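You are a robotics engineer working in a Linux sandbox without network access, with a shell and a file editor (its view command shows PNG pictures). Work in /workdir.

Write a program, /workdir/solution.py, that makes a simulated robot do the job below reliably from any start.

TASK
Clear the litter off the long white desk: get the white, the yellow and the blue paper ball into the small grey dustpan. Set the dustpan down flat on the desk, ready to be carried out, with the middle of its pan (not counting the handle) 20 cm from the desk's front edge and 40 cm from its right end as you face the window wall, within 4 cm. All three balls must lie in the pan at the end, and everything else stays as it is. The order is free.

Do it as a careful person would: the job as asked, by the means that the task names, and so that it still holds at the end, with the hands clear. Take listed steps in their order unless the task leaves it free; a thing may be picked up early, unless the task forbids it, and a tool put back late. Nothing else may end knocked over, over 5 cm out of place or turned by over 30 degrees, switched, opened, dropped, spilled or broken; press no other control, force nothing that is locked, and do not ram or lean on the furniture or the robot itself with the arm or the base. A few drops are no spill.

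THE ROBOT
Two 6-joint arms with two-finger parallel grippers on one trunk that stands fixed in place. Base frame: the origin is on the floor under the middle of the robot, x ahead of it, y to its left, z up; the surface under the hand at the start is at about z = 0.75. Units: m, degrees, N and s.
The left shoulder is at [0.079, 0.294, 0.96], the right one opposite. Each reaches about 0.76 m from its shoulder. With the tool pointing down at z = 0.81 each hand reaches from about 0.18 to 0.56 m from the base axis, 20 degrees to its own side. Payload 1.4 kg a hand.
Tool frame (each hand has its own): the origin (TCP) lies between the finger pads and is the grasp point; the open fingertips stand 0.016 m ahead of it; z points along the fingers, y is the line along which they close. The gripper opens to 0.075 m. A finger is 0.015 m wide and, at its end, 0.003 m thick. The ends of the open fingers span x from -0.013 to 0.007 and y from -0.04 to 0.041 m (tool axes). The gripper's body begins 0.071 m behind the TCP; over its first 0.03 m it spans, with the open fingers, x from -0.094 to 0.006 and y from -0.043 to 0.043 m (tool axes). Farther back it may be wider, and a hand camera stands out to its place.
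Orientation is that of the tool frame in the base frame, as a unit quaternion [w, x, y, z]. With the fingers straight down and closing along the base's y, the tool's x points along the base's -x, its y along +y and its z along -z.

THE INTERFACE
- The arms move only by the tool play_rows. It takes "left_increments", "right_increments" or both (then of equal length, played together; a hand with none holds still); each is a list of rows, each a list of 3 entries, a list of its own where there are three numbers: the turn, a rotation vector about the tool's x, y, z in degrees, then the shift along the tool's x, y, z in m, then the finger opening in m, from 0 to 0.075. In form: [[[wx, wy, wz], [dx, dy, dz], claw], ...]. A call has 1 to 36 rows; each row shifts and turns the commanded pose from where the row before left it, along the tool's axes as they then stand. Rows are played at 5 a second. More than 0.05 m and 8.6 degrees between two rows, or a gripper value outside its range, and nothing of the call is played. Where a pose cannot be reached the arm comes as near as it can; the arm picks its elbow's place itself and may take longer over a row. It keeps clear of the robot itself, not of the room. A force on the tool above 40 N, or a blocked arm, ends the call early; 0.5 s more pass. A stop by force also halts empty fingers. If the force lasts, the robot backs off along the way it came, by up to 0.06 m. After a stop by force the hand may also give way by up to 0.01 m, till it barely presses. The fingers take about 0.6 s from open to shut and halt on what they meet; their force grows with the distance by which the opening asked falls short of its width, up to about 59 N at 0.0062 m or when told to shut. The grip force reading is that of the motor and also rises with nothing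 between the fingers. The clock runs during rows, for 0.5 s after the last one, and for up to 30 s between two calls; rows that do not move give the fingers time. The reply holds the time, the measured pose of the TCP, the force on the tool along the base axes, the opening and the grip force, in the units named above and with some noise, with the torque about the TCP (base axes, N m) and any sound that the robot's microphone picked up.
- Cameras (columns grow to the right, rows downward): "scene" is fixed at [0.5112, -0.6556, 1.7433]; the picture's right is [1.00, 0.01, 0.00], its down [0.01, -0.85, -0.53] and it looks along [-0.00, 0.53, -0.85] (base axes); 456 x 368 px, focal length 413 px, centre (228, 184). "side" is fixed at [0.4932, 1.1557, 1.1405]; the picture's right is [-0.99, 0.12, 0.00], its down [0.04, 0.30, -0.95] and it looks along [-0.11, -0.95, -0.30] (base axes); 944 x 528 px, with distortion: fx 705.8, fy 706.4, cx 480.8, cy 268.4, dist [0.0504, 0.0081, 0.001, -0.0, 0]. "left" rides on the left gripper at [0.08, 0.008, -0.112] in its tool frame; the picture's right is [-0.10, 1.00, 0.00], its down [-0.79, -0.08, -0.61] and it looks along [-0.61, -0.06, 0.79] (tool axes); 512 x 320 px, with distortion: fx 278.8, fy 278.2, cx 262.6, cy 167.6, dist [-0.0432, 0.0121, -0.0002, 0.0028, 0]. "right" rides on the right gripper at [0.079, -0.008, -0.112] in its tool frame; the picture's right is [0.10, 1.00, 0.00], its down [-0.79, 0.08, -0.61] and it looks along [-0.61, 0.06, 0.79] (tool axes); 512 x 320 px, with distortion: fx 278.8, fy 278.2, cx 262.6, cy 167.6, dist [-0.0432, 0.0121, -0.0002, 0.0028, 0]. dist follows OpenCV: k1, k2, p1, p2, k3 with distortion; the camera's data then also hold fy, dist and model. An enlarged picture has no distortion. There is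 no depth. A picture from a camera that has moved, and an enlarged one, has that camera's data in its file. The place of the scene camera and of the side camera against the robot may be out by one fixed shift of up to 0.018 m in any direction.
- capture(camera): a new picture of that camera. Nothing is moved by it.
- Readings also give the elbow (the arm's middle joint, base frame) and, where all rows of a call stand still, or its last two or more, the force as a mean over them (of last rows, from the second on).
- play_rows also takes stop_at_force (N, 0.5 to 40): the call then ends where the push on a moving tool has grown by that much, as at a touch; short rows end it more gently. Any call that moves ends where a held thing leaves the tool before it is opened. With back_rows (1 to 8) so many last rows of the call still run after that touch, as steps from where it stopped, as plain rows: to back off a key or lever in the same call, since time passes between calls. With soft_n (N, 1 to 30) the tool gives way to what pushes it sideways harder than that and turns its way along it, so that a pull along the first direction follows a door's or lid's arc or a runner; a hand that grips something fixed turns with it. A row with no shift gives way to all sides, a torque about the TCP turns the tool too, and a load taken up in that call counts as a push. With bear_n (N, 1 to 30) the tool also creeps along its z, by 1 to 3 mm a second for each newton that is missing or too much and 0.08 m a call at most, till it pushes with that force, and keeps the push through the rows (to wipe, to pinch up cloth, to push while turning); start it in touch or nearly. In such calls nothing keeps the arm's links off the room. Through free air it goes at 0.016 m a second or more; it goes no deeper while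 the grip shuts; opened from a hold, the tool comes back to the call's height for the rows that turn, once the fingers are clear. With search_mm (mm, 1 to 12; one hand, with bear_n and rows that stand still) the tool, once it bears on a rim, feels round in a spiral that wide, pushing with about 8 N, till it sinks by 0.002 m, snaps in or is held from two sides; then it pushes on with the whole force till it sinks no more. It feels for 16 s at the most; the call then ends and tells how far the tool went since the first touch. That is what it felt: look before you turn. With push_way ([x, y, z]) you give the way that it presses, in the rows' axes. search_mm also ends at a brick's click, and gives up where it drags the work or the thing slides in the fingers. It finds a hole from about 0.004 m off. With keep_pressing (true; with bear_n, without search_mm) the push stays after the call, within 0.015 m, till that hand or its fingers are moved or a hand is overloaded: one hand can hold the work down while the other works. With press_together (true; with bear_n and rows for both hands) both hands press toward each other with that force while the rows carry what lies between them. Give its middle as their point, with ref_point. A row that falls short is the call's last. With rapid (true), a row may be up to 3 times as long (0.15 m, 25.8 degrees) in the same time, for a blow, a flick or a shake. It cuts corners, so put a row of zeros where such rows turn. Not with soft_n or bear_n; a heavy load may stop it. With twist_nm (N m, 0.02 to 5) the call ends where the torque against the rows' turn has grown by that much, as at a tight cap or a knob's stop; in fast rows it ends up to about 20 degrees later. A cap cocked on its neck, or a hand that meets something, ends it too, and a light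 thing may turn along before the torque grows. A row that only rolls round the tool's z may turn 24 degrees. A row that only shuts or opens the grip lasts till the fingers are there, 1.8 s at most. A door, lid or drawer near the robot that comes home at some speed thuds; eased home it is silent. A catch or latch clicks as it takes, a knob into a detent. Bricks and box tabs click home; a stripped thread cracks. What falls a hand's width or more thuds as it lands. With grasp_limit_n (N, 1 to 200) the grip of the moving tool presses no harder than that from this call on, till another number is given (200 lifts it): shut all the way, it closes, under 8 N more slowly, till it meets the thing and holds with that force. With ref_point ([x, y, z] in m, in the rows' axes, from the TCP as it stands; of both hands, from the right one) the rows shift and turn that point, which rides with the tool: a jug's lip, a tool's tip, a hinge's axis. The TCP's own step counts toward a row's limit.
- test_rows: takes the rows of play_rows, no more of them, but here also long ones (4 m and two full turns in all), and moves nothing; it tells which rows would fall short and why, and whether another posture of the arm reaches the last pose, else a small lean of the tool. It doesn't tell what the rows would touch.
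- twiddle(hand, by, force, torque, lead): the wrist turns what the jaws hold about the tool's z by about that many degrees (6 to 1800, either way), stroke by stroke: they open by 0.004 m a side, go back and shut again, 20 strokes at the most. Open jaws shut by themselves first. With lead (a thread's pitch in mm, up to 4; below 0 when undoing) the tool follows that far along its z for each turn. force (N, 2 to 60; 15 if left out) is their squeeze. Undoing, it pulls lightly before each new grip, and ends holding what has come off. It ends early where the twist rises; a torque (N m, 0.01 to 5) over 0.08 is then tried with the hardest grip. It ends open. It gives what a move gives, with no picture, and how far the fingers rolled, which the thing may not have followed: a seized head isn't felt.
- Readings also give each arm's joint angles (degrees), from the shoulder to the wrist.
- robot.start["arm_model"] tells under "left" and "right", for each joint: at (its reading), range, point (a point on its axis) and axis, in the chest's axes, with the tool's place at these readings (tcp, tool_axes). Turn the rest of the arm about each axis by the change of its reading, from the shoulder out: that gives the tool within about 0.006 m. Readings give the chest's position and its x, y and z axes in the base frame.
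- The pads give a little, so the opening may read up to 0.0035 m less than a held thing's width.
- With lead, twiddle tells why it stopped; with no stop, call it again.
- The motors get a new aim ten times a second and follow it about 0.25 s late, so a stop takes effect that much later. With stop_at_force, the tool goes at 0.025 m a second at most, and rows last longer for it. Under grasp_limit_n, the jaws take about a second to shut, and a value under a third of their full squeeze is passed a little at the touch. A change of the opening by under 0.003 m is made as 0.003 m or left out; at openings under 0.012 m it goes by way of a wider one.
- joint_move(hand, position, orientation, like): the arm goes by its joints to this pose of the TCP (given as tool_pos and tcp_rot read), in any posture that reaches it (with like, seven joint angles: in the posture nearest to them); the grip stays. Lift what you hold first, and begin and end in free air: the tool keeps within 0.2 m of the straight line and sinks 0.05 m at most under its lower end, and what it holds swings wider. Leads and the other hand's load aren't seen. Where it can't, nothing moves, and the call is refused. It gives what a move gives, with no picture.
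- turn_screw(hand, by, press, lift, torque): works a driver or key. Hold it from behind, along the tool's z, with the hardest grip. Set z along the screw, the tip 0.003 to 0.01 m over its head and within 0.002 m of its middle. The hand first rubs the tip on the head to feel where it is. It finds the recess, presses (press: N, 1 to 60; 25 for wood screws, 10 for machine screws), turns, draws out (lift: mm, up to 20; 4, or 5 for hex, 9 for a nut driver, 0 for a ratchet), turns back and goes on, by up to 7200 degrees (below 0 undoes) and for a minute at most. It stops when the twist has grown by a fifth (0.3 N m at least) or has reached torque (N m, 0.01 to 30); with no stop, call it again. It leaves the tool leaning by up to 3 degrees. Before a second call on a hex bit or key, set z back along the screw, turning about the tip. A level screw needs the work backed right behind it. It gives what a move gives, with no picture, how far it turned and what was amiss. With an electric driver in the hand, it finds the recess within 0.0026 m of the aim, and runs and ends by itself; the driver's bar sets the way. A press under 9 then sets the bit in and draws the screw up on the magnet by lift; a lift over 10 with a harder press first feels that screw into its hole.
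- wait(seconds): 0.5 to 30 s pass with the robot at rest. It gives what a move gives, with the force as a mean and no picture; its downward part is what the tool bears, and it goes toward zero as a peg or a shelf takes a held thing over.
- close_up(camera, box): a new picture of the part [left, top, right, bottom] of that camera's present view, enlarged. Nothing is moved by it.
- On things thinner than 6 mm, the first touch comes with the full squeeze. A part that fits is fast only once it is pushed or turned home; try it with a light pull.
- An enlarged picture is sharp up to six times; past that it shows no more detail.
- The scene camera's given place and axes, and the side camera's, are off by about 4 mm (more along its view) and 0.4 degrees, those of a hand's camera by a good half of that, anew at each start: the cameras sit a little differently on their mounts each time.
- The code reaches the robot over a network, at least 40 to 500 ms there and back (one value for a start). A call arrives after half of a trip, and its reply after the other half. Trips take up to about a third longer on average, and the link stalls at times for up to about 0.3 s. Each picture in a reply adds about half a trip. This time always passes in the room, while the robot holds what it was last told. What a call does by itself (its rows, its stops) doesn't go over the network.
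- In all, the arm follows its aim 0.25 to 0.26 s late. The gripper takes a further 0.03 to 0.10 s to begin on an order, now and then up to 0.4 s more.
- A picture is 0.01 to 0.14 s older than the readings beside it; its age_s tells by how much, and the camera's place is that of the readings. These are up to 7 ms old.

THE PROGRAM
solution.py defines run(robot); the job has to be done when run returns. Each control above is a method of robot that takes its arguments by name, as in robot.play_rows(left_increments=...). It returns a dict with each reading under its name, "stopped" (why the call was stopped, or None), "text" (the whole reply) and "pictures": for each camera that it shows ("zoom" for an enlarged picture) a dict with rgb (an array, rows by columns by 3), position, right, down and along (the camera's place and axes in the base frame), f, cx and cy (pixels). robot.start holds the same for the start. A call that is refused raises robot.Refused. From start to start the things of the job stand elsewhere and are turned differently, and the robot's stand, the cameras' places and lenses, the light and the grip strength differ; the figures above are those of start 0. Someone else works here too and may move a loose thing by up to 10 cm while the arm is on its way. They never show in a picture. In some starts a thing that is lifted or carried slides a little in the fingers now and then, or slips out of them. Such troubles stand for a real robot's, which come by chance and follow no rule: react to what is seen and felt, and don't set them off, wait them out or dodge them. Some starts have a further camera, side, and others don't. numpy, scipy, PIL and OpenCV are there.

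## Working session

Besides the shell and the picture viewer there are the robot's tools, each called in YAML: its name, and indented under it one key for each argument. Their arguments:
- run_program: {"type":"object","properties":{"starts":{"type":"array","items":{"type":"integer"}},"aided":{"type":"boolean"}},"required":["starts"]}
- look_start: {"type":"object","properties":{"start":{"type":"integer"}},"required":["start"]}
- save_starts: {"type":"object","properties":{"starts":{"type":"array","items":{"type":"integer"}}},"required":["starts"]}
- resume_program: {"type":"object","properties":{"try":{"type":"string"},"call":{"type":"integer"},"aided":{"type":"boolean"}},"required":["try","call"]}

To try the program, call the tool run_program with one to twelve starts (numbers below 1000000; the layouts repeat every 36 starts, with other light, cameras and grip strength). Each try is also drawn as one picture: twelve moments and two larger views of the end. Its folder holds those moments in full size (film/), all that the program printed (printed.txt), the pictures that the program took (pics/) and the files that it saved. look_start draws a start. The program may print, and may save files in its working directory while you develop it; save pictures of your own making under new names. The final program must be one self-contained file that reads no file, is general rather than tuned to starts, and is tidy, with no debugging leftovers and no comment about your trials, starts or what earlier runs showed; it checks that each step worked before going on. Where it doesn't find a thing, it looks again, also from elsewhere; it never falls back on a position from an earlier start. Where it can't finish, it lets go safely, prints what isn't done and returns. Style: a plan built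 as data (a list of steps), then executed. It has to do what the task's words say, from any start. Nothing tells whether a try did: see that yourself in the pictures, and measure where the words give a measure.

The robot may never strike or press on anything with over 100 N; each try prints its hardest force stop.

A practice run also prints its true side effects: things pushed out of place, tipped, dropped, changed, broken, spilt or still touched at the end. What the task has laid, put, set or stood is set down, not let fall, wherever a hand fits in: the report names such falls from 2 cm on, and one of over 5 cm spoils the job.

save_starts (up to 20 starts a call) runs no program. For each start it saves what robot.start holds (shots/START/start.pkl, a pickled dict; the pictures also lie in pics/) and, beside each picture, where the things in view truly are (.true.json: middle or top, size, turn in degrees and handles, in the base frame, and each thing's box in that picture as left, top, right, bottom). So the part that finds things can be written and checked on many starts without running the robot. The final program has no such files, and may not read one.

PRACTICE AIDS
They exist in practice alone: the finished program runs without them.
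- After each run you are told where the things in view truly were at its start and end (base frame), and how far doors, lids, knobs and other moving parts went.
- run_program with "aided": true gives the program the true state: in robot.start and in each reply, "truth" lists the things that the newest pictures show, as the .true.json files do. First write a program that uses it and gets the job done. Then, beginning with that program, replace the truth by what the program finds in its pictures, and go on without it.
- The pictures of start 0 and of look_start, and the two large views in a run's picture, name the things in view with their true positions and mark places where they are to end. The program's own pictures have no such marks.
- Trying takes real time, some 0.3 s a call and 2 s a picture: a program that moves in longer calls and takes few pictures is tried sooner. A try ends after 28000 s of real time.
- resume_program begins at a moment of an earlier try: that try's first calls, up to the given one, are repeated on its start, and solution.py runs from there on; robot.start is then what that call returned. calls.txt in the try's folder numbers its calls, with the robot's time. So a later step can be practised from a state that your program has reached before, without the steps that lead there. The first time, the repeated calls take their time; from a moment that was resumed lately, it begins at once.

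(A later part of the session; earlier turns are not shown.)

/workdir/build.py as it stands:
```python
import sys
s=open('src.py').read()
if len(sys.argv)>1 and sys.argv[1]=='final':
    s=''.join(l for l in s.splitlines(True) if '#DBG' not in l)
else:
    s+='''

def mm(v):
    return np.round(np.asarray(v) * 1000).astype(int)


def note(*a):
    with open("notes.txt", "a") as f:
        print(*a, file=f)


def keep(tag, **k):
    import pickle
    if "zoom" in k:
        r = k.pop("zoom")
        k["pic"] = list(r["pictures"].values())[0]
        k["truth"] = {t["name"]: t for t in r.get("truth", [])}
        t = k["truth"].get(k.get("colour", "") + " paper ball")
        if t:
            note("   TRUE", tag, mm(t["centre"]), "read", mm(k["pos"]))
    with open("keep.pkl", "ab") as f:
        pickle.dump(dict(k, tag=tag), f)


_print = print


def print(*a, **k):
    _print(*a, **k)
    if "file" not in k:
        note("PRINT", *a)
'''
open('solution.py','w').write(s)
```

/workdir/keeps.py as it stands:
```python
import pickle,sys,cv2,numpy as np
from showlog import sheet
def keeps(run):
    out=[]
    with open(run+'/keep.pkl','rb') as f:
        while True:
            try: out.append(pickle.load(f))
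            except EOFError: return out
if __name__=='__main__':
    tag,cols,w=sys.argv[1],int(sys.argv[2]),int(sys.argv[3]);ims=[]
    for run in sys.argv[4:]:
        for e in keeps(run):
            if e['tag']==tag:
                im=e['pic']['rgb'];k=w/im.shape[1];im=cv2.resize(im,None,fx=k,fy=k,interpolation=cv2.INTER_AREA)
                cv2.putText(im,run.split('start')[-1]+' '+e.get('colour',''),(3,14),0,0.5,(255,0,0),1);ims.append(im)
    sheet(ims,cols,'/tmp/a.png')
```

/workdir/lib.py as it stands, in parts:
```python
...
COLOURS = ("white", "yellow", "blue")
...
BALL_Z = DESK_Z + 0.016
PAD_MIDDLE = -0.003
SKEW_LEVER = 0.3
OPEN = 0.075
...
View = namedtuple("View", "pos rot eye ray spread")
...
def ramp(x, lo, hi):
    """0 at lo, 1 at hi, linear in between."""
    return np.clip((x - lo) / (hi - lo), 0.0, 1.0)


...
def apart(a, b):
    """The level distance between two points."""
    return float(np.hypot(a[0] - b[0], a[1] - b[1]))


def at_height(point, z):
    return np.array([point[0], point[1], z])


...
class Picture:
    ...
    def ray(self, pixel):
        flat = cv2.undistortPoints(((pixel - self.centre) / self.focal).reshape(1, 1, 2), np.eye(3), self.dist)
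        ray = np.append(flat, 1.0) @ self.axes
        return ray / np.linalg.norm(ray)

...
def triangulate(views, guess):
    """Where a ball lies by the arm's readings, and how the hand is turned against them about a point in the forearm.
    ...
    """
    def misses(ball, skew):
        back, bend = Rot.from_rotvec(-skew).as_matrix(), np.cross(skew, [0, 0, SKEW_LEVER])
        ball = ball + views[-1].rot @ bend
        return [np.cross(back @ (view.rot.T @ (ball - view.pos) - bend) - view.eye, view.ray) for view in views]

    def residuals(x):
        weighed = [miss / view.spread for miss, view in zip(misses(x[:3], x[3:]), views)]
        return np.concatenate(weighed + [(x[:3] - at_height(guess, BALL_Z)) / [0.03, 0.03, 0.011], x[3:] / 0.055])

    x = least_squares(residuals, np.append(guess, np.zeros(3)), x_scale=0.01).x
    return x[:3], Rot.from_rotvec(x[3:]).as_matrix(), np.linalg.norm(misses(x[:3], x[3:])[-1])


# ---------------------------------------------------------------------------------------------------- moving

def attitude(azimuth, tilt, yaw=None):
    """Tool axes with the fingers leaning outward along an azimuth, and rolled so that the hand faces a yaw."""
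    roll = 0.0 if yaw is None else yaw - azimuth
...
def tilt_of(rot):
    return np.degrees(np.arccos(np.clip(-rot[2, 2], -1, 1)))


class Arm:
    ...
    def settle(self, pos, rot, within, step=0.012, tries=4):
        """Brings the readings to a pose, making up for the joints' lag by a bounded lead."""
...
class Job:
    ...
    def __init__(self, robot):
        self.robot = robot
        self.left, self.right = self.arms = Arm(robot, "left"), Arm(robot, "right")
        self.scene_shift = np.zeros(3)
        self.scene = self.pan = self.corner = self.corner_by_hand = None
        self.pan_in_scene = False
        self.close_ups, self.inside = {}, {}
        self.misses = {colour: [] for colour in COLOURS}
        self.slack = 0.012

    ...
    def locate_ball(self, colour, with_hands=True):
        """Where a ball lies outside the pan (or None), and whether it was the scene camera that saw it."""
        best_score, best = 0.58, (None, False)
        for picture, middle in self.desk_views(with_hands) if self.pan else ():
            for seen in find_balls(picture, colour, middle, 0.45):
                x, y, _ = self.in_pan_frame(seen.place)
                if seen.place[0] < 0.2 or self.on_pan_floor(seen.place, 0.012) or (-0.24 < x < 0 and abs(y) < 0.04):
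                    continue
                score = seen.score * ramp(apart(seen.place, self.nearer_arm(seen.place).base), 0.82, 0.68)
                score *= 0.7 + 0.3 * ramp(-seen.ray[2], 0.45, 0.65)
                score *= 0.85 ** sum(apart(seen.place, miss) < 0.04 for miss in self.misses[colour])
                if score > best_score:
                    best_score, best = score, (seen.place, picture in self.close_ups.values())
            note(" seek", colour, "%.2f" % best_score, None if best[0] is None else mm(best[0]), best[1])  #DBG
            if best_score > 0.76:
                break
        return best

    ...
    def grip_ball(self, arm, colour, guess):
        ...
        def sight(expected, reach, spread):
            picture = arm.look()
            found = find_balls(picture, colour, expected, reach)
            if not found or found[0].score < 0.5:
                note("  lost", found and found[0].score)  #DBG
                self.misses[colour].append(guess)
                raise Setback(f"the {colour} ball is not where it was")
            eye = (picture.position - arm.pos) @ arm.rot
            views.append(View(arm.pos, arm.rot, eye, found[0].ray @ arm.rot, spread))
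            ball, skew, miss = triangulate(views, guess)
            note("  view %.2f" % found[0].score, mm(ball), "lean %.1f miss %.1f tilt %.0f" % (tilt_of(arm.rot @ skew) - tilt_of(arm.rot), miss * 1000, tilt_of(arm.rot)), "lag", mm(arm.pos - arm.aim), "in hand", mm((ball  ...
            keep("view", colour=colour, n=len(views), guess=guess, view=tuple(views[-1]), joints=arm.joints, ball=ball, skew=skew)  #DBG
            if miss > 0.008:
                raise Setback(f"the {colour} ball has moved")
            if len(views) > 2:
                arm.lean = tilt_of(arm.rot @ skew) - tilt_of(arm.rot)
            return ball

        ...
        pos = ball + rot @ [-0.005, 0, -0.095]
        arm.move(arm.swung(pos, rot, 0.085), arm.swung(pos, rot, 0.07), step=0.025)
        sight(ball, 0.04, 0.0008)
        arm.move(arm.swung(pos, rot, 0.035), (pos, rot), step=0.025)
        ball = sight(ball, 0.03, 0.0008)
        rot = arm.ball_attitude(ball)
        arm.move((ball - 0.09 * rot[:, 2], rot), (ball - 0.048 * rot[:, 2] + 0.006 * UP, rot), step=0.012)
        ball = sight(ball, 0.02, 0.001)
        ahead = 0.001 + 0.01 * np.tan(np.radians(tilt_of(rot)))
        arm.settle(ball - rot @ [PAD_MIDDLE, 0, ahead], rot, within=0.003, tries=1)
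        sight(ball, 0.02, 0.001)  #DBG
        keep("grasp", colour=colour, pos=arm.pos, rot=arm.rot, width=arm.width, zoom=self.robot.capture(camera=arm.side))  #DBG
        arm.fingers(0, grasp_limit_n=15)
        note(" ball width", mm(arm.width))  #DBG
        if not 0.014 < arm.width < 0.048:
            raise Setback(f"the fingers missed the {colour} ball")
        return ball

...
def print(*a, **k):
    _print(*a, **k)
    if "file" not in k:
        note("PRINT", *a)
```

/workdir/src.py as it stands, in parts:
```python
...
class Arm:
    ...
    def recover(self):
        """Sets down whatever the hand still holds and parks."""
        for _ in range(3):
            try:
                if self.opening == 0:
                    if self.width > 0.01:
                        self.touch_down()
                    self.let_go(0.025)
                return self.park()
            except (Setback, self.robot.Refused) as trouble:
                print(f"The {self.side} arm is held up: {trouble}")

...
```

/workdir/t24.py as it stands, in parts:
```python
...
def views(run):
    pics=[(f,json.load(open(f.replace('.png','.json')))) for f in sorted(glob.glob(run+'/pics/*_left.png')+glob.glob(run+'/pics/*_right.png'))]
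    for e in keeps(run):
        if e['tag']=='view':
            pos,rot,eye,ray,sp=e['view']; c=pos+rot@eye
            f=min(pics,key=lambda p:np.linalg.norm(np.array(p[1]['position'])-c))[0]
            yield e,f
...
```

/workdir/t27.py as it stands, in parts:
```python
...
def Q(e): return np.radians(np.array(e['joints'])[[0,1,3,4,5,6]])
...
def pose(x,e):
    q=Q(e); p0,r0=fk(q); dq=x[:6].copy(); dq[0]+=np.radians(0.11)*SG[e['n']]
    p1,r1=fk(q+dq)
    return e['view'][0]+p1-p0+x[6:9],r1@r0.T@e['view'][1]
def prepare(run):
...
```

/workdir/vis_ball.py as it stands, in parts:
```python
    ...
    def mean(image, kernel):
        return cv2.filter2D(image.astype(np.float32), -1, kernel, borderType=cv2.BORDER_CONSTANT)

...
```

```bash
cd /workdir && cat > t34.py <<'EOF'
import sys,glob,numpy as np
from t27 import *
np.set_printoptions(precision=1,suppress=True,linewidth=200,formatter={'float':lambda v:'%5.1f'%v})
rows=[]
for run in sys.argv[1:]:
    G,x,rms=prepare(run)
    for g,t in G:
        e=g[4]; est=(g[3]['ball']-e['view'][0])@e['view'][1]@g[3]['skew']
        err=(e['true_ih']-est)@e['view'][3]*1000
        res=[]
        for v in g:
            pos,rot=pose(x,v); _,_,eye,ray,_=v['view']; d=rot.T@(t-pos)-eye; d/=np.linalg.norm(d)
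            res.append((np.degrees(ray[1]-d[1]),np.degrees(np.cross(ray,d)[1])))
        res=np.array(res)
        rows.append((tilt_of(g[2]['view'][1]),run[5:],e['colour'][:3],err,np.degrees(Q(g[2])-Q(g[1])),np.degrees(Q(g[1])-Q(g[0])),res,e['true_lean']))
for r in sorted(rows,key=lambda r:r[0]):
    print('%2.0f %-12s %s lean %4.1f err %5.1f'%(r[0],r[1],r[2],r[7],r[3]),'dq23',r[4],'lat',r[6][:,0],'vert',r[6][:,1])
EOF
python t34.py runs/017_* runs/018_* runs/021_*
```

```text
14 018_start37  blu lean -1.7 err   7.9 dq23 [ -8.5   0.1   0.1  -0.2   0.1  -0.1] lat [ -0.1   0.1  -0.2   0.2  -0.2] vert [  0.1  -0.1  -0.1   0.1   0.6]
14 021_start125 whi lean  2.6 err   0.6 dq23 [ -9.6   0.3  -0.4  -0.2   0.3   0.2] lat [ -0.0  -0.2  -0.0   0.2   1.4] vert [  0.0   0.2   0.0   0.0   0.7]
14 021_start116 whi lean -4.0 err   4.6 dq23 [ -9.4   0.5  -0.9   0.5   0.1  -0.3] lat [  0.3   0.2  -0.2  -0.7  -2.1] vert [ -0.1   0.3  -0.2  -0.6  -0.7]
14 021_start122 whi lean  3.9 err   6.2 dq23 [ -8.9   0.3  -0.3  -0.3   0.2   0.5] lat [ -0.1  -0.4  -0.4  -0.7   1.1] vert [ -0.1   0.3  -0.2   0.8  -0.4]
14 017_start1   whi lean -3.1 err  -0.8 dq23 [ -8.8   0.1   0.0  -0.3   0.1  -0.1] lat [  0.2  -0.0   0.2   0.3   0.7] vert [  0.2   0.2  -0.1  -0.0   0.5]
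14 017_start1   blu lean -3.1 err   2.8 dq23 [ -8.6   0.4  -0.5   0.1   0.0  -0.1] lat [ -0.1  -0.0  -0.2  -0.1  -0.0] vert [  0.0  -0.2  -0.2  -0.2  -0.3]
14 018_start70  whi lean -0.1 err   6.0 dq23 [ -8.5   0.3  -0.1   0.1   0.2   0.2] lat [  0.0   0.1  -0.1   0.1   0.1] vert [ -0.1   0.3   0.0  -0.2  -0.2]
14 017_start10  whi lean  1.3 err   1.9 dq23 [ -9.0   0.3  -0.1   0.0   0.1  -0.2] lat [ -0.0  -0.2  -0.2  -0.3  -0.3] vert [ -0.2  -0.0  -0.3  -0.1   0.7]
14 021_start116 blu lean -4.0 err  -0.9 dq23 [ -8.7   0.1   0.0  -0.2   0.2  -0.2] lat [ -0.1   0.0  -0.1   0.3   1.1] vert [  0.2  -0.1   0.1   0.3   1.7]
14 018_start41  yel lean -0.0 err   4.5 dq23 [ -8.5   0.2  -0.3  -0.2   0.1   0.0] lat [  0.1   0.3   0.1   0.1  -0.3] vert [ -0.0  -0.2  -0.1  -0.1  -0.7]
14 018_start64  whi lean -3.8 err   0.9 dq23 [ -8.5  -0.2   0.4  -0.2   0.1  -0.1] lat [  0.1  -0.1   0.2  -0.2  -1.4] vert [ -0.0  -0.2  -0.1  -0.8  -0.9]
14 017_start34  whi lean -1.0 err   2.7 dq23 [ -8.9   0.2  -0.5  -0.3  -0.1  -0.2] lat [  0.1   0.0  -0.2   0.3   0.7] vert [ -0.1   0.3  -0.2  -0.3  -0.2]
14 017_start19  whi lean -2.3 err   5.5 dq23 [ -9.3   0.0   0.0  -0.2   0.1  -0.1] lat [  0.1  -0.0  -0.0  -0.1   0.6] vert [  0.1  -0.1  -0.1  -0.2  -0.2]
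14 018_start41  blu lean -0.1 err   2.4 dq23 [ -9.2   0.2  -0.3  -0.2   0.0   0.2] lat [  0.0   0.0  -0.2   0.0  -0.4] vert [  0.2   0.2   0.1   0.3   0.3]
14 021_start122 whi lean  3.9 err  17.3 dq23 [ -9.7   0.4  -0.4   0.2   0.3   0.3] lat [  0.2   0.5   0.4   0.5   0.5] vert [  0.0   0.1  -0.1  -0.0   0.4]
14 021_start129 whi lean  1.4 err  12.5 dq23 [ -9.0  -0.1   0.2  -0.4   0.1   0.0] lat [  0.1   0.3  -0.1  -0.1  -0.8] vert [  0.0   0.4  -0.3  -0.1   0.5]
14 018_start37  whi lean -1.7 err   4.1 dq23 [ -9.0  -0.1   0.4  -0.5   0.0   0.0] lat [  0.2  -0.1  -0.0   0.0   0.3] vert [  0.1   0.2  -0.2  -0.1   0.7]
14 017_start30  whi lean  1.7 err  12.2 dq23 [ -8.8   0.0   0.0  -0.5   0.0   0.0] lat [ -0.0   0.1  -0.5  -0.4   0.3] vert [ -0.2  -0.0  -0.4  -0.7  -0.9]
14 018_start41  whi lean -0.1 err   1.6 dq23 [-11.5   0.2  -0.1   0.1   0.1  -0.2] lat [  0.1  -0.2  -0.3  -0.2  -0.2] vert [ -0.2   0.2  -0.1  -0.3   0.3]
14 021_start122 whi lean  3.9 err  16.7 dq23 [ -9.2   0.4  -0.1  -0.2   0.3   0.6] lat [ -0.1   0.1   0.0  -0.0  -0.5] vert [ -0.1  -0.3  -0.2  -0.2   0.3]
15 017_start28  whi lean -4.3 err  -4.3 dq23 [ -8.7   0.1  -0.4   0.1   0.1  -0.2] lat [  0.2  -0.2   0.2   0.1  -1.2] vert [  0.0  -0.1   0.0  -0.9  -0.6]
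15 017_start32  whi lean  4.7 err  12.5 dq23 [ -8.7   0.0   0.1  -0.2   0.2   0.2] lat [  0.2   0.4   0.1   0.3   0.8] vert [  0.1  -0.3  -0.2  -0.4  -0.9]
16 017_start10  blu lean  1.3 err   3.3 dq23 [ -8.4   0.2   0.6  -0.2   0.1   0.2] lat [  0.1   0.0  -0.1  -0.2  -0.5] vert [  0.1   0.2   0.2   0.2   0.0]
20 017_start28  yel lean -4.7 err   6.0 dq23 [ -8.1   0.1   0.3  -0.5   0.1   0.2] lat [ -0.4   0.2  -0.0  -0.5  -0.5] vert [  0.1  -0.1   0.0  -0.1  -0.2]
22 018_start68  whi lean  4.4 err  -5.4 dq23 [ -8.3   0.1  -0.1  -0.4   0.2   0.1] lat [  0.3  -0.5   0.0   0.1  -0.7] vert [  0.1   0.8  -0.2  -0.1   1.3]
22 017_start32  whi lean  4.6 err  -2.1 dq23 [ -8.4  -0.1   0.1  -0.1   0.2   0.3] lat [ -0.0  -0.5  -0.3  -0.5  -1.0] vert [  0.2   0.6   0.1   0.3   1.0]
23 017_start15  whi lean -0.2 err  -0.6 dq23 [ -8.0   0.3  -0.2  -0.4   0.3   0.0] lat [  0.1  -0.1  -0.1   0.0   0.8] vert [ -0.0  -0.0  -0.0   0.0   1.1]
24 018_start42  whi lean -6.1 err  -2.0 dq23 [ -7.5   0.0   0.2   0.1   0.0   0.1] lat [  0.2   0.2  -0.1   0.2   0.1] vert [  0.0  -0.0   0.2  -0.2   2.1]
26 021_start125 yel lean  2.5 err   9.9 dq23 [ -8.0   0.2  -0.4  -0.1   0.2   0.2] lat [ -0.2   0.2  -0.3  -0.2  -0.7] vert [ -0.0  -0.1  -0.0   0.1  -0.2]
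26 017_start19  yel lean -2.3 err   5.7 dq23 [ -7.9   0.0   0.1  -0.1  -0.1  -0.2] lat [ -0.1   0.2  -0.1   0.1   0.3] vert [  0.1   0.0   0.1   0.1  -0.2]
27 017_start30  blu lean  1.7 err   3.0 dq23 [ -7.9  -0.1   0.2  -0.3   0.2  -0.1] lat [  0.2  -0.1  -0.2  -0.5  -1.0] vert [  0.4   0.3   0.4   0.4   0.0]
28 021_start122 yel lean  3.9 err  -1.4 dq23 [ -8.3   0.6  -0.9   0.4   0.3   0.3] lat [ -0.0  -0.1  -0.1   0.3   0.3] vert [  0.3  -0.0   0.3   0.3  -0.0]
30 021_start122 blu lean  3.9 err  -2.0 dq23 [ -8.2   0.3  -0.5   0.2   0.2   0.2] lat [  0.2  -0.2  -0.0   0.3   0.4] vert [ -0.1  -0.3  -0.2  -0.3  -0.5]
32 017_start28  yel lean -5.0 err  -7.2 dq23 [ -7.3   0.4  -0.9   0.5   0.2   0.1] lat [  0.1   0.3   0.6   1.0   1.1] vert [  0.1   0.1   0.6   0.5   0.0]
33 018_start64  yel lean -4.2 err  -3.3 dq23 [ -7.3   0.1  -0.1   0.1   0.1  -0.3] lat [  0.0   0.2   0.4   0.9   1.2] vert [  0.3   0.1   0.4   0.4   0.0]
34 021_start125 blu lean  2.5 err  -5.7 dq23 [ -7.6   0.2  -0.1   0.0   0.3   0.1] lat [  0.4  -0.1   0.0   0.2   0.1] vert [ -0.1  -0.1  -0.0   0.2  -0.1]
35 021_start116 yel lean -4.0 err  -5.7 dq23 [ -7.5   0.1  -0.3   0.3   0.0  -0.2] lat [ -0.1  -0.2   0.1   0.5   0.8] vert [  0.1  -0.1   0.0   0.0  -0.8]
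37 017_start34  blu lean -1.0 err   0.6 dq23 [ -7.7   0.1  -0.1  -0.7   0.1  -0.2] lat [ -0.0  -0.1  -0.3   0.1  -0.2] vert [ -0.0   0.1   0.1  -0.0  -0.2]
40 017_start34  blu lean -1.0 err  -0.3 dq23 [ -7.1   0.1  -0.1  -0.1   0.1   0.0] lat [  0.1  -0.2  -0.2  -0.2  -0.5] vert [  0.1  -0.1  -0.1  -0.0  -0.1]
40 021_start129 blu lean  1.2 err  -2.4 dq23 [ -7.2   0.1   0.2  -0.5   0.2   0.1] lat [ -0.2  -0.2   0.1   0.2   0.1] vert [ -0.2  -0.4  -0.1  -0.0  -0.6]
41 018_start70  blu lean -0.1 err   1.4 dq23 [ -7.5   0.2   0.0  -0.3   0.0   0.1] lat [  0.1  -0.1  -0.2   0.1   1.4] vert [ -0.2  -0.2  -0.1  -0.0  -0.1]
45 018_start68  yel lean  4.4 err  -1.0 dq23 [ -7.2   0.2  -0.2   0.1   0.2   0.1] lat [ -0.3  -0.2  -0.2  -0.4  -0.4] vert [ -0.2  -0.4   0.0   0.3   1.3]
46 021_start129 yel lean  1.2 err  -2.6 dq23 [ -7.2   0.0   0.1  -0.1   0.0  -0.1] lat [ -0.0  -0.2   0.2   0.2  -0.6] vert [  0.2   0.0   0.2   0.3   0.5]
46 017_start34  yel lean -1.0 err   0.8 dq23 [ -7.2   0.2  -0.4   0.3   0.2  -0.1] lat [  0.1   0.2   0.0   0.4   0.6] vert [  0.1  -0.2   0.1   0.3   0.5]
48 017_start32  yel lean  4.6 err  -3.9 dq23 [ -7.2   0.2  -0.3   0.0  -0.1  -0.3] lat [ -0.2  -0.3  -0.2  -0.1  -0.3] vert [ -0.2  -0.2  -0.1   0.3   1.0]
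48 017_start32  blu lean  4.6 err  -1.3 dq23 [ -6.9   0.1  -0.1  -0.3   0.1   0.1] lat [  0.2   0.2   0.3   0.5   0.5] vert [ -0.2  -0.1   0.0   0.3  -1.0]
48 017_start19  blu lean -2.3 err   0.3 dq23 [ -6.9   0.0   0.0   0.0   0.0  -0.1] lat [  0.1  -0.2  -0.1   0.1  -0.3] vert [ -0.1  -0.0   0.1  -0.1   0.3]
48 017_start15  blu lean -0.2 err   3.2 dq23 [ -7.1   0.2  -0.2   0.0   0.1  -0.1] lat [ -0.0   0.0  -0.1   0.1  -0.3] vert [ -0.0   0.1  -0.0  -0.1   0.5]
48 018_start70  yel lean -0.1 err   6.0 dq23 [ -7.3   0.2  -0.2   0.0   0.2   0.0] lat [ -0.1  -0.0  -0.2   0.2   0.4] vert [  0.2  -0.1   0.1   0.1   1.0]
49 017_start10  yel lean  1.3 err   4.9 dq23 [ -7.0   0.1  -0.1  -0.5   0.1  -0.1] lat [  0.2   0.2   0.1   0.1  -0.1] vert [  0.1  -0.1  -0.0  -0.0   0.5]
50 018_start68  blu lean  4.4 err  -0.2 dq23 [ -7.0   0.0  -0.3   0.0   0.3   0.0] lat [  0.2   0.4   0.2   0.4   0.4] vert [ -0.2  -0.3   0.1   0.4   0.6]
50 017_start30  yel lean  1.7 err   1.4 dq23 [ -6.8   0.0   0.0   0.0   0.2  -0.1] lat [  0.3  -0.0   0.3   0.4   0.3] vert [ -0.0  -0.1  -0.1  -0.2  -0.1]
53 017_start1   yel lean -3.1 err   1.6 dq23 [ -6.8   0.2  -0.7   1.0   0.0  -0.1] lat [ -0.2  -0.1   0.0   0.1  -0.1] vert [ -0.0   0.0   0.1   0.1   0.6]
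54 018_start42  blu lean -6.2 err   0.1 dq23 [ -6.6   0.0   0.1   0.1   0.0  -0.1] lat [ -0.1   0.2  -0.0   0.5   0.5] vert [ -0.3  -0.6  -0.6  -0.8  -0.7]
55 017_start28  blu lean -5.0 err  -8.4 dq23 [ -6.7   0.1   0.2  -0.2   0.0  -0.1] lat [ -0.2  -0.5  -0.2  -0.3  -1.0] vert [ -0.2  -0.2   0.1   0.0  -0.1]
55 018_start64  blu lean -4.3 err  -2.5 dq23 [ -6.7  -0.1   0.4  -0.2   0.0  -0.1] lat [ -0.4  -0.3  -0.3   0.0  -0.3] vert [ -0.2  -0.1  -0.1   0.0   0.4]
56 018_start42  yel lean -6.2 err  -1.8 dq23 [ -6.4   0.3  -0.5   0.7   0.1  -0.1] lat [ -0.3  -0.2  -0.3  -0.1   0.1] vert [  0.4   0.5   0.4   0.7   1.1]
```

```bash
cd /workdir && cat > t35.py <<'EOF'
# estimator variants on real grips
import sys,glob,re,numpy as np
from t27 import *
np.set_printoptions(precision=1,suppress=True,linewidth=200,formatter={'float':lambda v:'%5.1f'%v})
def shift_of(run):
    s=np.zeros(3);L=open(run+'/notes.txt').readlines()
    H=[l for l in L if l.startswith(' handle')]
    for a,b in zip(H,H[1:]):
        if 'width' in b: s+=np.array(re.search(r'\[(.*)\]',a).group(1).split(),float)/1000
    return s
D=[]
for run in sorted(glob.glob('runs/01[678]_*')+glob.glob('runs/021_*')):
    G,x,rms=prepare(run); s=shift_of(run)
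    for g,t in G: D.append((run,g,t,s,x))
def tri(views,guess,scene,ss=0.012,sz=0.011,sk=0.055,lever=0.3,sg=0.03,szt=1):
    def misses(ball,skew):
        back,bend=Rot.from_rotvec(-skew).as_matrix(),np.cross(skew,[0,0,lever])
        ball=ball+views[-1].rot@bend
        return [np.cross(back@(v.rot.T@(ball-v.pos)-bend)-v.eye,v.ray)/v.spread for v in views]
    def res(x):
        true=x[:3]+views[-1].rot@np.cross(x[3:],[0,0,lever])
        return np.concatenate(misses(x[:3],x[3:])+[(x[:3]-at_height(guess,BALL_Z))/[sg,sg,sz],(true-at_height(scene,BALL_Z))/[ss,ss,szt],x[3:]/sk])
    x=least_squares(res,np.append(guess,np.zeros(3)),x_scale=0.01).x
    return x[:3],Rot.from_rotvec(x[3:]).as_matrix()
def evaluate(name,f,sp=(0.002,0.0008,0.0008,0.001),show=False):
    E=[];T=[]
    for run,g,t,s,x in D:
        V=[View(*e['view'])._replace(spread=k) for e,k in zip(g[:4],sp)]
        ball,skew=f(V,g[0]['guess'],g[0]['guess']-s,g)
        e=g[4]; est=(ball-e['view'][0])@e['view'][1]@skew
        E.append((e['true_ih']-est)@e['view'][3]*1000);T.append(tilt_of(e['view'][1]))
    E,T=np.array(E),np.array(T); lo=T<25
    print('%-40s low n%d mean %5.1f sd %4.1f max %5.1f min %5.1f | high mean %5.1f sd %4.1f max %5.1f min %5.1f'%(name,lo.sum(),E[lo].mean(),E[lo].std(),E[lo].max(),E[lo].min(),E[~lo].mean(),E[~lo].std(),E[~lo].max(),E[~lo].min()))
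    return E,T
if __name__=='__main__':
    S=np.array([(g[0]['guess']-s-t)[:2] for run,g,t,s,x in D])*1000; print('scene err',S.mean(0),S.std(0),np.abs(S).max(0))
    evaluate('now',lambda V,gu,sc,g:tri(V,gu,sc,ss=1))
    for ss in (0.02,0.012,0.008):
        evaluate('scene %g'%ss,lambda V,gu,sc,g:tri(V,gu,sc,ss=ss,sg=1))
    for sz in (0.006,0.02,1):
        evaluate('sz %g'%sz,lambda V,gu,sc,g:tri(V,gu,sc,ss=1,sz=sz))
    for szt in (0.006,0.012):
        evaluate('true z %g'%szt,lambda V,gu,sc,g:tri(V,gu,sc,ss=1,sz=1,szt=szt))
    for lever in (0.2,0.4,0.5):
        evaluate('lever %g'%lever,lambda V,gu,sc,g:tri(V,gu,sc,ss=1,lever=lever))
    for sp in ((0.001,0.0008,0.0008,0.001),(0.004,0.0008,0.0008,0.001),(0.002,0.0008,0.0008,0.002),(0.002,0.0008,0.0008,0.0005),(0.002,0.0004,0.0004,0.001)):
        evaluate('spread %s'%(sp,),lambda V,gu,sc,g:tri(V,gu,sc,ss=1),sp)
EOF
time python t35.py
```

```text
scene err [  1.8  -0.2] [  8.9   9.9] [ 18.0  22.0]
now                                      low n34 mean   4.1 sd  5.4 max  17.3 min  -5.4 | high mean  -0.5 sd  3.5 max   6.0 min  -8.4
scene 0.02                               low n34 mean   3.8 sd  5.7 max  17.4 min  -8.0 | high mean  -0.1 sd  4.0 max   6.1 min  -8.8
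scene 0.012                              low n34 mean   3.2 sd  6.7 max  16.7 min -12.0 | high mean   0.3 sd  5.3 max  11.8 min  -9.5
scene 0.008                              low n34 mean   2.6 sd  7.9 max  16.4 min -15.6 | high mean   0.4 sd  6.9 max  16.6 min -10.6
sz 0.006                                 low n34 mean   4.9 sd  4.1 max  15.9 min  -1.8 | high mean  -0.3 sd  3.7 max   6.1 min  -9.1
sz 0.02                                  low n34 mean   3.7 sd  6.3 max  18.2 min  -8.2 | high mean  -0.6 sd  3.6 max   6.2 min  -8.2
sz 1                                     low n34 mean   3.5 sd  7.0 max  18.7 min  -9.6 | high mean  -0.6 sd  3.7 max   6.4 min  -8.1
true z 0.006                             low n34 mean   4.1 sd  4.4 max  12.8 min  -6.2 | high mean  -0.4 sd  3.8 max   6.7 min  -8.3
true z 0.012                             low n34 mean   3.7 sd  5.9 max  16.6 min  -8.6 | high mean  -0.5 sd  3.7 max   6.4 min  -8.2
lever 0.2                                low n34 mean   4.2 sd  6.1 max  19.3 min  -8.6 | high mean  -0.0 sd  4.4 max   7.1 min -10.2
lever 0.4                                low n34 mean   4.2 sd  5.5 max  17.2 min  -8.4 | high mean  -1.2 sd  3.6 max   5.9 min  -8.3
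lever 0.5                                low n34 mean   4.3 sd  6.3 max  18.9 min -10.7 | high mean  -2.1 sd  4.4 max   5.7 min -10.9
spread (0.001, 0.0008, 0.0008, 0.001)    low n34 mean   4.6 sd  5.7 max  18.1 min  -4.5 | high mean   0.6 sd  3.6 max   7.1 min  -7.8
spread (0.004, 0.0008, 0.0008, 0.001)    low n34 mean   3.1 sd  5.3 max  15.8 min  -6.2 | high mean  -2.0 sd  4.0 max   5.1 min  -9.7
spread (0.002, 0.0008, 0.0008, 0.002)    low n34 mean   4.3 sd  5.5 max  18.9 min  -7.0 | high mean  -0.6 sd  3.7 max   6.4 min -10.6
spread (0.002, 0.0008, 0.0008, 0.0005)   low n34 mean   4.0 sd  5.5 max  15.4 min  -7.4 | high mean  -0.4 sd  3.6 max   6.6 min  -6.9
spread (0.002, 0.0004, 0.0004, 0.001)    low n34 mean   2.9 sd  6.1 max  16.7 min -10.1 | high mean  -2.3 sd  3.9 max   5.3 min -10.0
real	0m8.700s
user	0m8.782s
sys	0m0.075s
```

```bash
cd /workdir && cat > t36.py <<'EOF'
from t35 import *
X=np.array([x for x in {run:x for run,g,t,s,x in D}.values()])
print('dq mean',np.degrees(X[:,:6].mean(0)),'sd',np.degrees(X[:,:6].std(0)),'shift',X[:,6:].mean(0)*1000,X[:,6:].std(0)*1000)
print('corr\n',np.round(np.corrcoef(X[:,1:4].T),2))
for sz,szt in ((0.008,0.008),(0.006,0.008),(0.008,0.005),(0.006,0.006),(0.004,1),(1,0.004)):
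    evaluate('sz %g szt %g'%(sz,szt),lambda V,gu,sc,g:tri(V,gu,sc,ss=1,sz=sz,szt=szt))
def joint_model(V,scene,g,sq=(1,1.3,1.2,3.5,2,2.5),mq=(0,0,0,0,0,0),ss=0.012,sz=0.002,prev=[]):
    J=[jac(Q(e)) for e in g[:len(V)]]
    def cam(v,j,dq):
        return v.pos+j[0]@dq,Rot.from_rotvec(j[1]@dq).as_matrix()@v.rot
    def res(x):
        out=[]
        for v,j in zip(V,J):
            pos,rot=cam(v,j,x[3:]); out.append(np.cross(rot.T@(x[:3]-pos)-v.eye,v.ray)/v.spread)
        return np.concatenate(out+[(x[:3]-at_height(scene,BALL_Z))/[ss,ss,sz],(x[3:]-np.radians(mq))/np.radians(sq)])
    x=least_squares(res,np.append(scene,np.zeros(6)),x_scale=0.01).x
    pos,rot=cam(V[-1],J[-1],x[3:]); skew=V[-1].rot.T@rot
    return V[-1].pos+x[:3]-pos,skew
for ss in (0.012,0.03):
  for sz in (0.002,0.005):
    evaluate('joint ss %g sz %g'%(ss,sz),lambda V,gu,sc,g:joint_model(V,sc,g,ss=ss,sz=sz))
m=np.degrees(X[:,:6].mean(0))*[0,1,1,1,0,0]
for sp in ((0.002,0.0008,0.0008,0.001),(0.004,0.0008,0.0008,0.001),(0.003,0.0012,0.0012,0.0015),(0.002,0.0006,0.0006,0.0006)):
    evaluate('joint mean %s'%(sp,),lambda V,gu,sc,g:joint_model(V,sc,g,mq=m,ss=0.02),sp)
EOF
time python t36.py
```

```text
dq mean [  0.3   0.9  -0.0  -0.1  -0.0   1.3] sd [  0.8   1.2   1.3   3.3   1.9   2.6] shift [  2.6   3.3   9.7] [ 13.9   6.4  10.0]
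corr
 [[  1.0  -0.6  -0.0]
 [ -0.6   1.0  -0.0]
 [ -0.0  -0.0   1.0]]
sz 0.008 szt 0.008                       low n34 mean   4.7 sd  3.9 max  14.3 min  -1.6 | high mean  -0.3 sd  3.7 max   6.5 min  -8.9
sz 0.006 szt 0.008                       low n34 mean   5.0 sd  3.6 max  14.2 min  -0.9 | high mean  -0.1 sd  3.9 max   6.6 min  -9.4
sz 0.008 szt 0.005                       low n34 mean   4.8 sd  3.5 max  12.2 min  -1.0 | high mean  -0.2 sd  3.9 max   7.0 min  -9.1
sz 0.006 szt 0.006                       low n34 mean   5.1 sd  3.5 max  13.3 min  -0.6 | high mean  -0.1 sd  4.1 max   6.9 min  -9.5
sz 0.004 szt 1                           low n34 mean   5.5 sd  4.0 max  14.9 min  -1.9 | high mean   0.0 sd  4.7 max   6.6 min -10.5
sz 1 szt 0.004                           low n34 mean   4.5 sd  4.1 max  10.5 min  -4.1 | high mean  -0.3 sd  3.9 max   7.1 min  -8.4
joint ss 0.012 sz 0.002                  low n34 mean   2.8 sd  7.4 max  15.5 min -15.8 | high mean   0.4 sd  5.2 max  11.5 min  -9.2
joint ss 0.012 sz 0.005                  low n34 mean   2.7 sd  7.4 max  15.5 min -15.9 | high mean   0.4 sd  5.2 max  11.8 min  -9.2
joint ss 0.03 sz 0.002                   low n34 mean   3.4 sd  6.1 max  15.8 min  -9.8 | high mean  -0.5 sd  3.7 max   5.8 min  -8.6
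joint ss 0.03 sz 0.005                   low n34 mean   3.3 sd  6.1 max  15.9 min  -9.9 | high mean  -0.5 sd  3.7 max   5.7 min  -8.5
joint mean (0.002, 0.0008, 0.0008, 0.001) low n34 mean   5.1 sd  6.4 max  18.2 min  -9.9 | high mean  -0.2 sd  3.7 max   6.3 min  -7.9
joint mean (0.004, 0.0008, 0.0008, 0.001) low n34 mean   4.2 sd  7.0 max  17.8 min -10.6 | high mean  -1.9 sd  4.0 max   5.9 min  -9.4
joint mean (0.003, 0.0012, 0.0012, 0.0015) low n34 mean   5.8 sd  6.9 max  18.9 min -10.1 | high mean   0.1 sd  4.7 max   9.1 min  -9.3
joint mean (0.002, 0.0006, 0.0006, 0.0006) low n34 mean   4.2 sd  6.6 max  16.8 min  -9.5 | high mean  -1.0 sd  3.6 max   6.1 min  -9.5
real	0m8.730s
user	0m8.849s
sys	0m0.051s
```

```bash
cd /workdir && for s in 125 129; do grep -B9 -A4 "PRINT Setback" runs/020_start$s/notes.txt | cut -c1-130; echo; done; grep -B8 -A5 "PRINT Setback" runs/020_start130/notes.txt | cut -c1-130; for r in 016_start28 016_start6 017_start28 017_start34 019_start112 020_start120 020_start130 020_start127 020_start124 ; do echo $r; grep "corner" runs/$r/notes.txt | head -3; grep " handle 0" runs/$r/notes.txt;  grep "^pan " runs/$r/notes.txt | tail -3; done
```

```text
== put the blue ball into the dustpan
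 seek blue 0.94 [614 104 766] True
  view 0.95 [598 101 764] lean 0.7 miss 0.1 tilt 34 lag [2 0 6] in hand [  6 -11 167]
  view 0.99 [600  98 764] lean 1.1 miss 0.0 tilt 34 lag [-3 -1  3] in hand [ 6 79 97]
  view 0.99 [614 100 758] lean 2.0 miss 0.3 tilt 34 lag [-2 -1  3] in hand [  0   3 112]
  view 1.00 [617  98 758] lean 2.9 miss 0.4 tilt 34 lag [-1 -1  3] in hand [ 4 -1 58]
   settle [-1  0  1] [ 1  1 -3] [62. 64. 20.]
  view 0.99 [617  98 758] lean 2.9 miss 0.1 tilt 34 lag [-2 -1  4] in hand [-3  0  9]
 ball width 0
PRINT Setback: the fingers missed the blue ball
pan 0.95 [ 398 -151  750] 88.5
  in pan white 0.93 [ -8 -54  20]
  in pan yellow 0.93 [-23   9  20]
pan off [1 1 0]

== put the yellow ball into the dustpan
 seek yellow 0.99 [669 119 766] True
  view 1.00 [660 127 763] lean 0.7 miss 0.1 tilt 47 lag [1 0 4] in hand [  2   5 166]
  view 0.97 [667 120 763] lean 1.8 miss 0.1 tilt 46 lag [-2 -2  4] in hand [ 6 81 97]
  view 0.99 [675 122 758] lean 1.7 miss 0.2 tilt 47 lag [ 0 -2  4] in hand [  5   3 112]
  view 0.98 [673 119 759] lean 1.6 miss 0.7 tilt 47 lag [ 1 -1  7] in hand [13  0 54]
   settle [-1  1  1] [-1  1 -7] [64. 66.  4.]
  view 0.92 [670 117 760] lean 1.6 miss 1.6 tilt 46 lag [0 0 8] in hand [-1 -2 11]
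 ball width 0
PRINT Setback: the fingers missed the yellow ball
pan 0.93 [ 454 -107  750] 90.0
  in pan white 0.80 [ -2 -53  20]
  in pan blue 0.96 [-18   4  20]
pan off [6 2 0]

 seek white 0.79 [525 233 766] True
  view 0.83 [526 231 766] lean -0.0 miss 0.0 tilt 13 lag [ 0  2 -3] in hand [-19  -5 167]
  view 0.81 [531 227 767] lean 1.1 miss 0.1 tilt 14 lag [-1 -2  3] in hand [ 5 75 96]
  view 0.86 [527 233 762] lean -1.0 miss 0.4 tilt 15 lag [ 0 -3  3] in hand [  6   5 102]
  view 0.85 [528 234 761] lean -0.9 miss 0.3 tilt 14 lag [-1 -2  5] in hand [ 0  3 60]
   settle [-1  0  3] [ 1  2 -5] [52. 79. 36.]
  view 0.88 [519 231 771] lean -1.8 miss 2.4 tilt 14 lag [-3 -3  8] in hand [ 3 -3 -5]
 ball width 38
PRINT Setback: stopped in row 11 (left hand): the held thing left the tool; the commanded pose is now the measured one
   down [  2  -1 -23] 42
corner [ 200 -576  750] [-0.008  0.048] [0.54 0.01]
pan 0.85 [ 398 -160  750] 90.5
pan off [1 4 0]
== put the white ball into the dustpan
016_start28
corner [ 206 -504  750] [ 0.003 -0.074] [0.64 0.01]
hand corner [ 200 -560  750] [-0.023  0.028] [0.22 0.36]
hand corner [ 194 -560  750] [-0.003  0.023] [0.06 0.17]
 handle 0.62 [-10 -10   0] 2.0 tilt 0
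 handle 0.63 [ -9 -11   0] 2.0 tilt 0
pan 0.86 [ 414 -177  750] 89.0
pan off [16 -6  0]
pan off [16 -6  0]
016_start6
corner [ 194 -594  750] [-0.008 -0.023] [0.64 0.01]
hand corner [ 200 -594  750] [-0.028  0.038] [0.25 0.28]
hand corner [ 198 -598  750] [-0.038  0.023] [0.08 0.14]
 handle 0.78 [ 5 10  0] 1.0 tilt 2
 handle 0.77 [ 5 10  0] 2.0 tilt 2
pan 0.84 [ 385 -207  750] 91.5
pan off [-12  -1   0]
pan off [-12  -1   0]
017_start28
corner [ 206 -504  750] [ 0.003 -0.074] [0.64 0.01]
hand corner [ 202 -560  750] [-0.033  0.028] [0.22 0.35]
hand corner [ 194 -560  750] [-0.003  0.023] [0.07 0.17]
 handle 0.63 [-11  -8   0] 4.0 tilt 0
 handle 0.65 [-9 -9  0] 3.0 tilt 0
pan 0.87 [ 404 -174  750] 91.0
pan off [ 6 -3  0]
pan off [ 6 -3  0]
017_start34
corner [ 197 -537  750] [-0.003 -0.023] [0.58 0.04]
hand corner [ 190 -552  750] [-0.043  0.053] [0.2  0.35]
hand corner [ 192 -550  750] [-0.038  0.038] [0.07 0.17]
 handle 0.70 [ 2 -1  0] 4.0 tilt 0
 handle 0.66 [3 0 0] 3.0 tilt 0
pan 0.80 [ 394 -160  750] 91.0
pan off [-6 -1  0]
pan off [-6 -1  0]
019_start112
corner [ 209 -495  750] [ 0.003 -0.013] [0.5  0.06]
hand corner [ 198 -500  750] [-0.038  0.043] [0.17 0.36]
hand corner [ 200 -502  750] [-0.043  0.043] [0.07 0.16]
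 handle 0.59 [-7 -2  0] 2.0 tilt 22
 handle 0.60 [-6 -1  0] 2.0 tilt 22
pan 0.83 [ 409 -112  750] 89.0
pan off [5 0 0]
pan off [5 0 0]
020_start120
corner [ 200 -900  750] [ 0.013 -0.16 ] [0.62 0.  ]
hand corner [ 192 -566  750] [ 0.003 -0.003] [0.24 0.36]
hand corner [ 188 -564  750] [ 0.013 -0.003] [0.08 0.2 ]
 handle 0.69 [-5  9  0] 1.0 tilt 0
 handle 0.65 [-5 10  0] 0.0 tilt 0
pan 0.86 [ 417 -176  750] 89.5
pan off [14  1  0]
pan off [14  1  0]
020_start130
corner [ 185 -564  750] [-0.008  0.023] [0.54 0.03]
hand corner [ 196 -556  750] [ 0.008 -0.013] [0.22 0.34]
hand corner [ 194 -556  750] [-0.003 -0.013] [0.07 0.17]
 handle 0.76 [16  2  0] 0.0 tilt 12
 handle 0.70 [15  3  0] 0.0 tilt 12
pan 0.84 [ 398 -160  750] 90.5
pan off [1 5 0]
pan off [1 5 0]
020_start127
corner [ 203 -612  750] [-0.003  0.013] [0.74 0.51]
 handle 0.65 [-11   8   0] 0.0 tilt 0
 handle 0.69 [-11  10   0] 1.0 tilt 0
 handle 0.74 [  5 -11   0] -1.0 tilt 0
 handle 0.72 [  4 -11   0] 0.0 tilt 0
pan 0.91 [ 392 -216  750] 90.0
pan off [-3  4  0]
pan off [-3  4  0]
020_start124
corner [ 209 -513  750] [-0.008 -0.003] [0.69 0.49]
 handle 0.64 [-15   5   0] 0.0 tilt 0
 handle 0.22 [20 28  0] 3.0 tilt 0
 handle 0.65 [-14   6   0] 0.0 tilt 0
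 handle 0.67 [-14   7   0] 0.0 tilt 0
pan 0.94 [ 382 -112  750] 90.5
pan off [-11   4   0]
pan off [-11   4   0]
```

```bash
cd /workdir && python - <<'EOF'
s=open('src.py').read()
def rep(a,b):
    global s
    assert s.count(a)==1,(a,s.count(a))
    s=s.replace(a,b)
rep("PAD_MIDDLE = -0.003\n","""# Where a ball is to lie in the tool's frame. A tilted hand takes it nearer the fingertips, to keep them off the desk.
IN_UPRIGHT_HAND = np.array([-0.001, 0.0, 0.0015])
IN_TILTED_HAND = np.array([-0.004, 0.0, 0.012])
# How much farther along the camera's ray to reach, by the number of grips that came up empty.
REACH_ON = (0.0, 0.006, -0.004, 0.010)
""")
rep("""        ahead = 0.001 + 0.01 * np.tan(np.radians(tilt_of(rot)))
        arm.settle(ball - rot @ [PAD_MIDDLE, 0, ahead], rot, within=0.003, tries=1)
""","""        in_hand = IN_UPRIGHT_HAND + (IN_TILTED_HAND - IN_UPRIGHT_HAND) * ramp(tilt_of(rot), 14, 50)
        farther = REACH_ON[self.empty_grips[colour] % len(REACH_ON)] * views[-1].ray
        arm.settle(ball + rot @ (farther - in_hand), rot, within=0.003, tries=1)
""")
rep("""        if not 0.014 < arm.width < 0.048:
""","""        if not 0.014 < arm.width < 0.048:
            self.empty_grips[colour] += 1
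""")
rep("""        self.misses = {colour: [] for colour in COLOURS}
""","""        self.false_leads = {colour: [] for colour in COLOURS}
        self.empty_grips = Counter()
""")
rep("self.misses[colour].append(guess)","self.false_leads[colour].append(guess)")
rep("sum(apart(seen.place, miss) < 0.04 for miss in self.misses[colour])","sum(apart(seen.place, lead) < 0.04 for lead in self.false_leads[colour])")
rep('''    def misses(ball, skew):
        back, bend = Rot.from_rotvec(-skew).as_matrix(), np.cross(skew, [0, 0, SKEW_LEVER])
        ball = ball + views[-1].rot @ bend
        return [np.cross(back @ (view.rot.T @ (ball - view.pos) - bend) - view.eye, view.ray) for view in views]

    def residuals(x):
        weighed = [miss / view.spread for miss, view in zip(misses(x[:3], x[3:]), views)]
        return np.concatenate(weighed + [(x[:3] - at_height(guess, BALL_Z)) / [0.03, 0.03, 0.011], x[3:] / 0.055])

    x = least_squares(residuals, np.append(guess, np.zeros(3)), x_scale=0.01).x
    return x[:3], Rot.from_rotvec(x[3:]).as_matrix(), np.linalg.norm(misses(x[:3], x[3:])[-1])
''','''    def residuals(x):
        read, skew = x[:3], x[3:]
        back, bend = Rot.from_rotvec(-skew).as_matrix(), np.cross(skew, [0, 0, SKEW_LEVER])
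        ball = read + views[-1].rot @ bend
        priors = [(read - at_height(guess, BALL_Z)) / [0.03, 0.03, 0.008], [(ball[2] - BALL_Z) / 0.005], skew / 0.055]
        misses = [np.cross(back @ (view.rot.T @ (ball - view.pos) - bend) - view.eye, view.ray) / view.spread
                  for view in views]
        return np.concatenate(priors + misses)

    fit = least_squares(residuals, np.append(guess, np.zeros(3)), x_scale=0.01)
    return fit.x[:3], Rot.from_rotvec(fit.x[3:]).as_matrix(), np.linalg.norm(fit.fun[-3:]) * views[-1].spread
''')
open('src.py','w').write(s)
EOF
python build.py; cp solution.py lib.py; cat > t37.py <<'EOF'
from t35 import *
evaluate('new',lambda V,gu,sc,g:triangulate(V,gu)[:2])
E=[]
for run,g,t,s,x in D:
    V=[View(*e['view']) for e in g[:4]]
    b,sk,m=triangulate(V,g[0]['guess']); b3,sk3,m3=triangulate(V[:3],g[0]['guess'])
    E.append((g[4]['true_lean'],tilt_of(V[-1].rot@sk)-tilt_of(V[-1].rot),tilt_of(g[3]['view'][1]@g[3]['skew'])-tilt_of(V[-1].rot),m*1000,m3*1000))
E=np.array(E);print((E[:,1]-E[:,0]).std(),(E[:,2]-E[:,0]).std(),np.polyfit(E[:,0],E[:,1],1),E[:,3:].max(0))
EOF
python t37.py
```

```text
new                                      low n34 mean   4.8 sd  3.5 max  12.2 min  -1.0 | high mean  -0.2 sd  3.9 max   7.0 min  -9.1
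1.1697846748705818 1.3152167378833346 [  0.8   0.6] [  2.6   0.9]
```

```bash
cd /workdir && python - <<'EOF'
s=open('src.py').read()
def rep(a,b):
    global s
    assert s.count(a)==1,(a,s.count(a))
    s=s.replace(a,b)
rep("""                if self.opening == 0:
                    if self.width > 0.01:
""","""                if self.opening == 0:
                    self.read(self.robot.wait(seconds=1))
                    if self.width > 0.01:
""")
open('src.py','w').write(s)
EOF
python build.py
```

```text
(no output)
```

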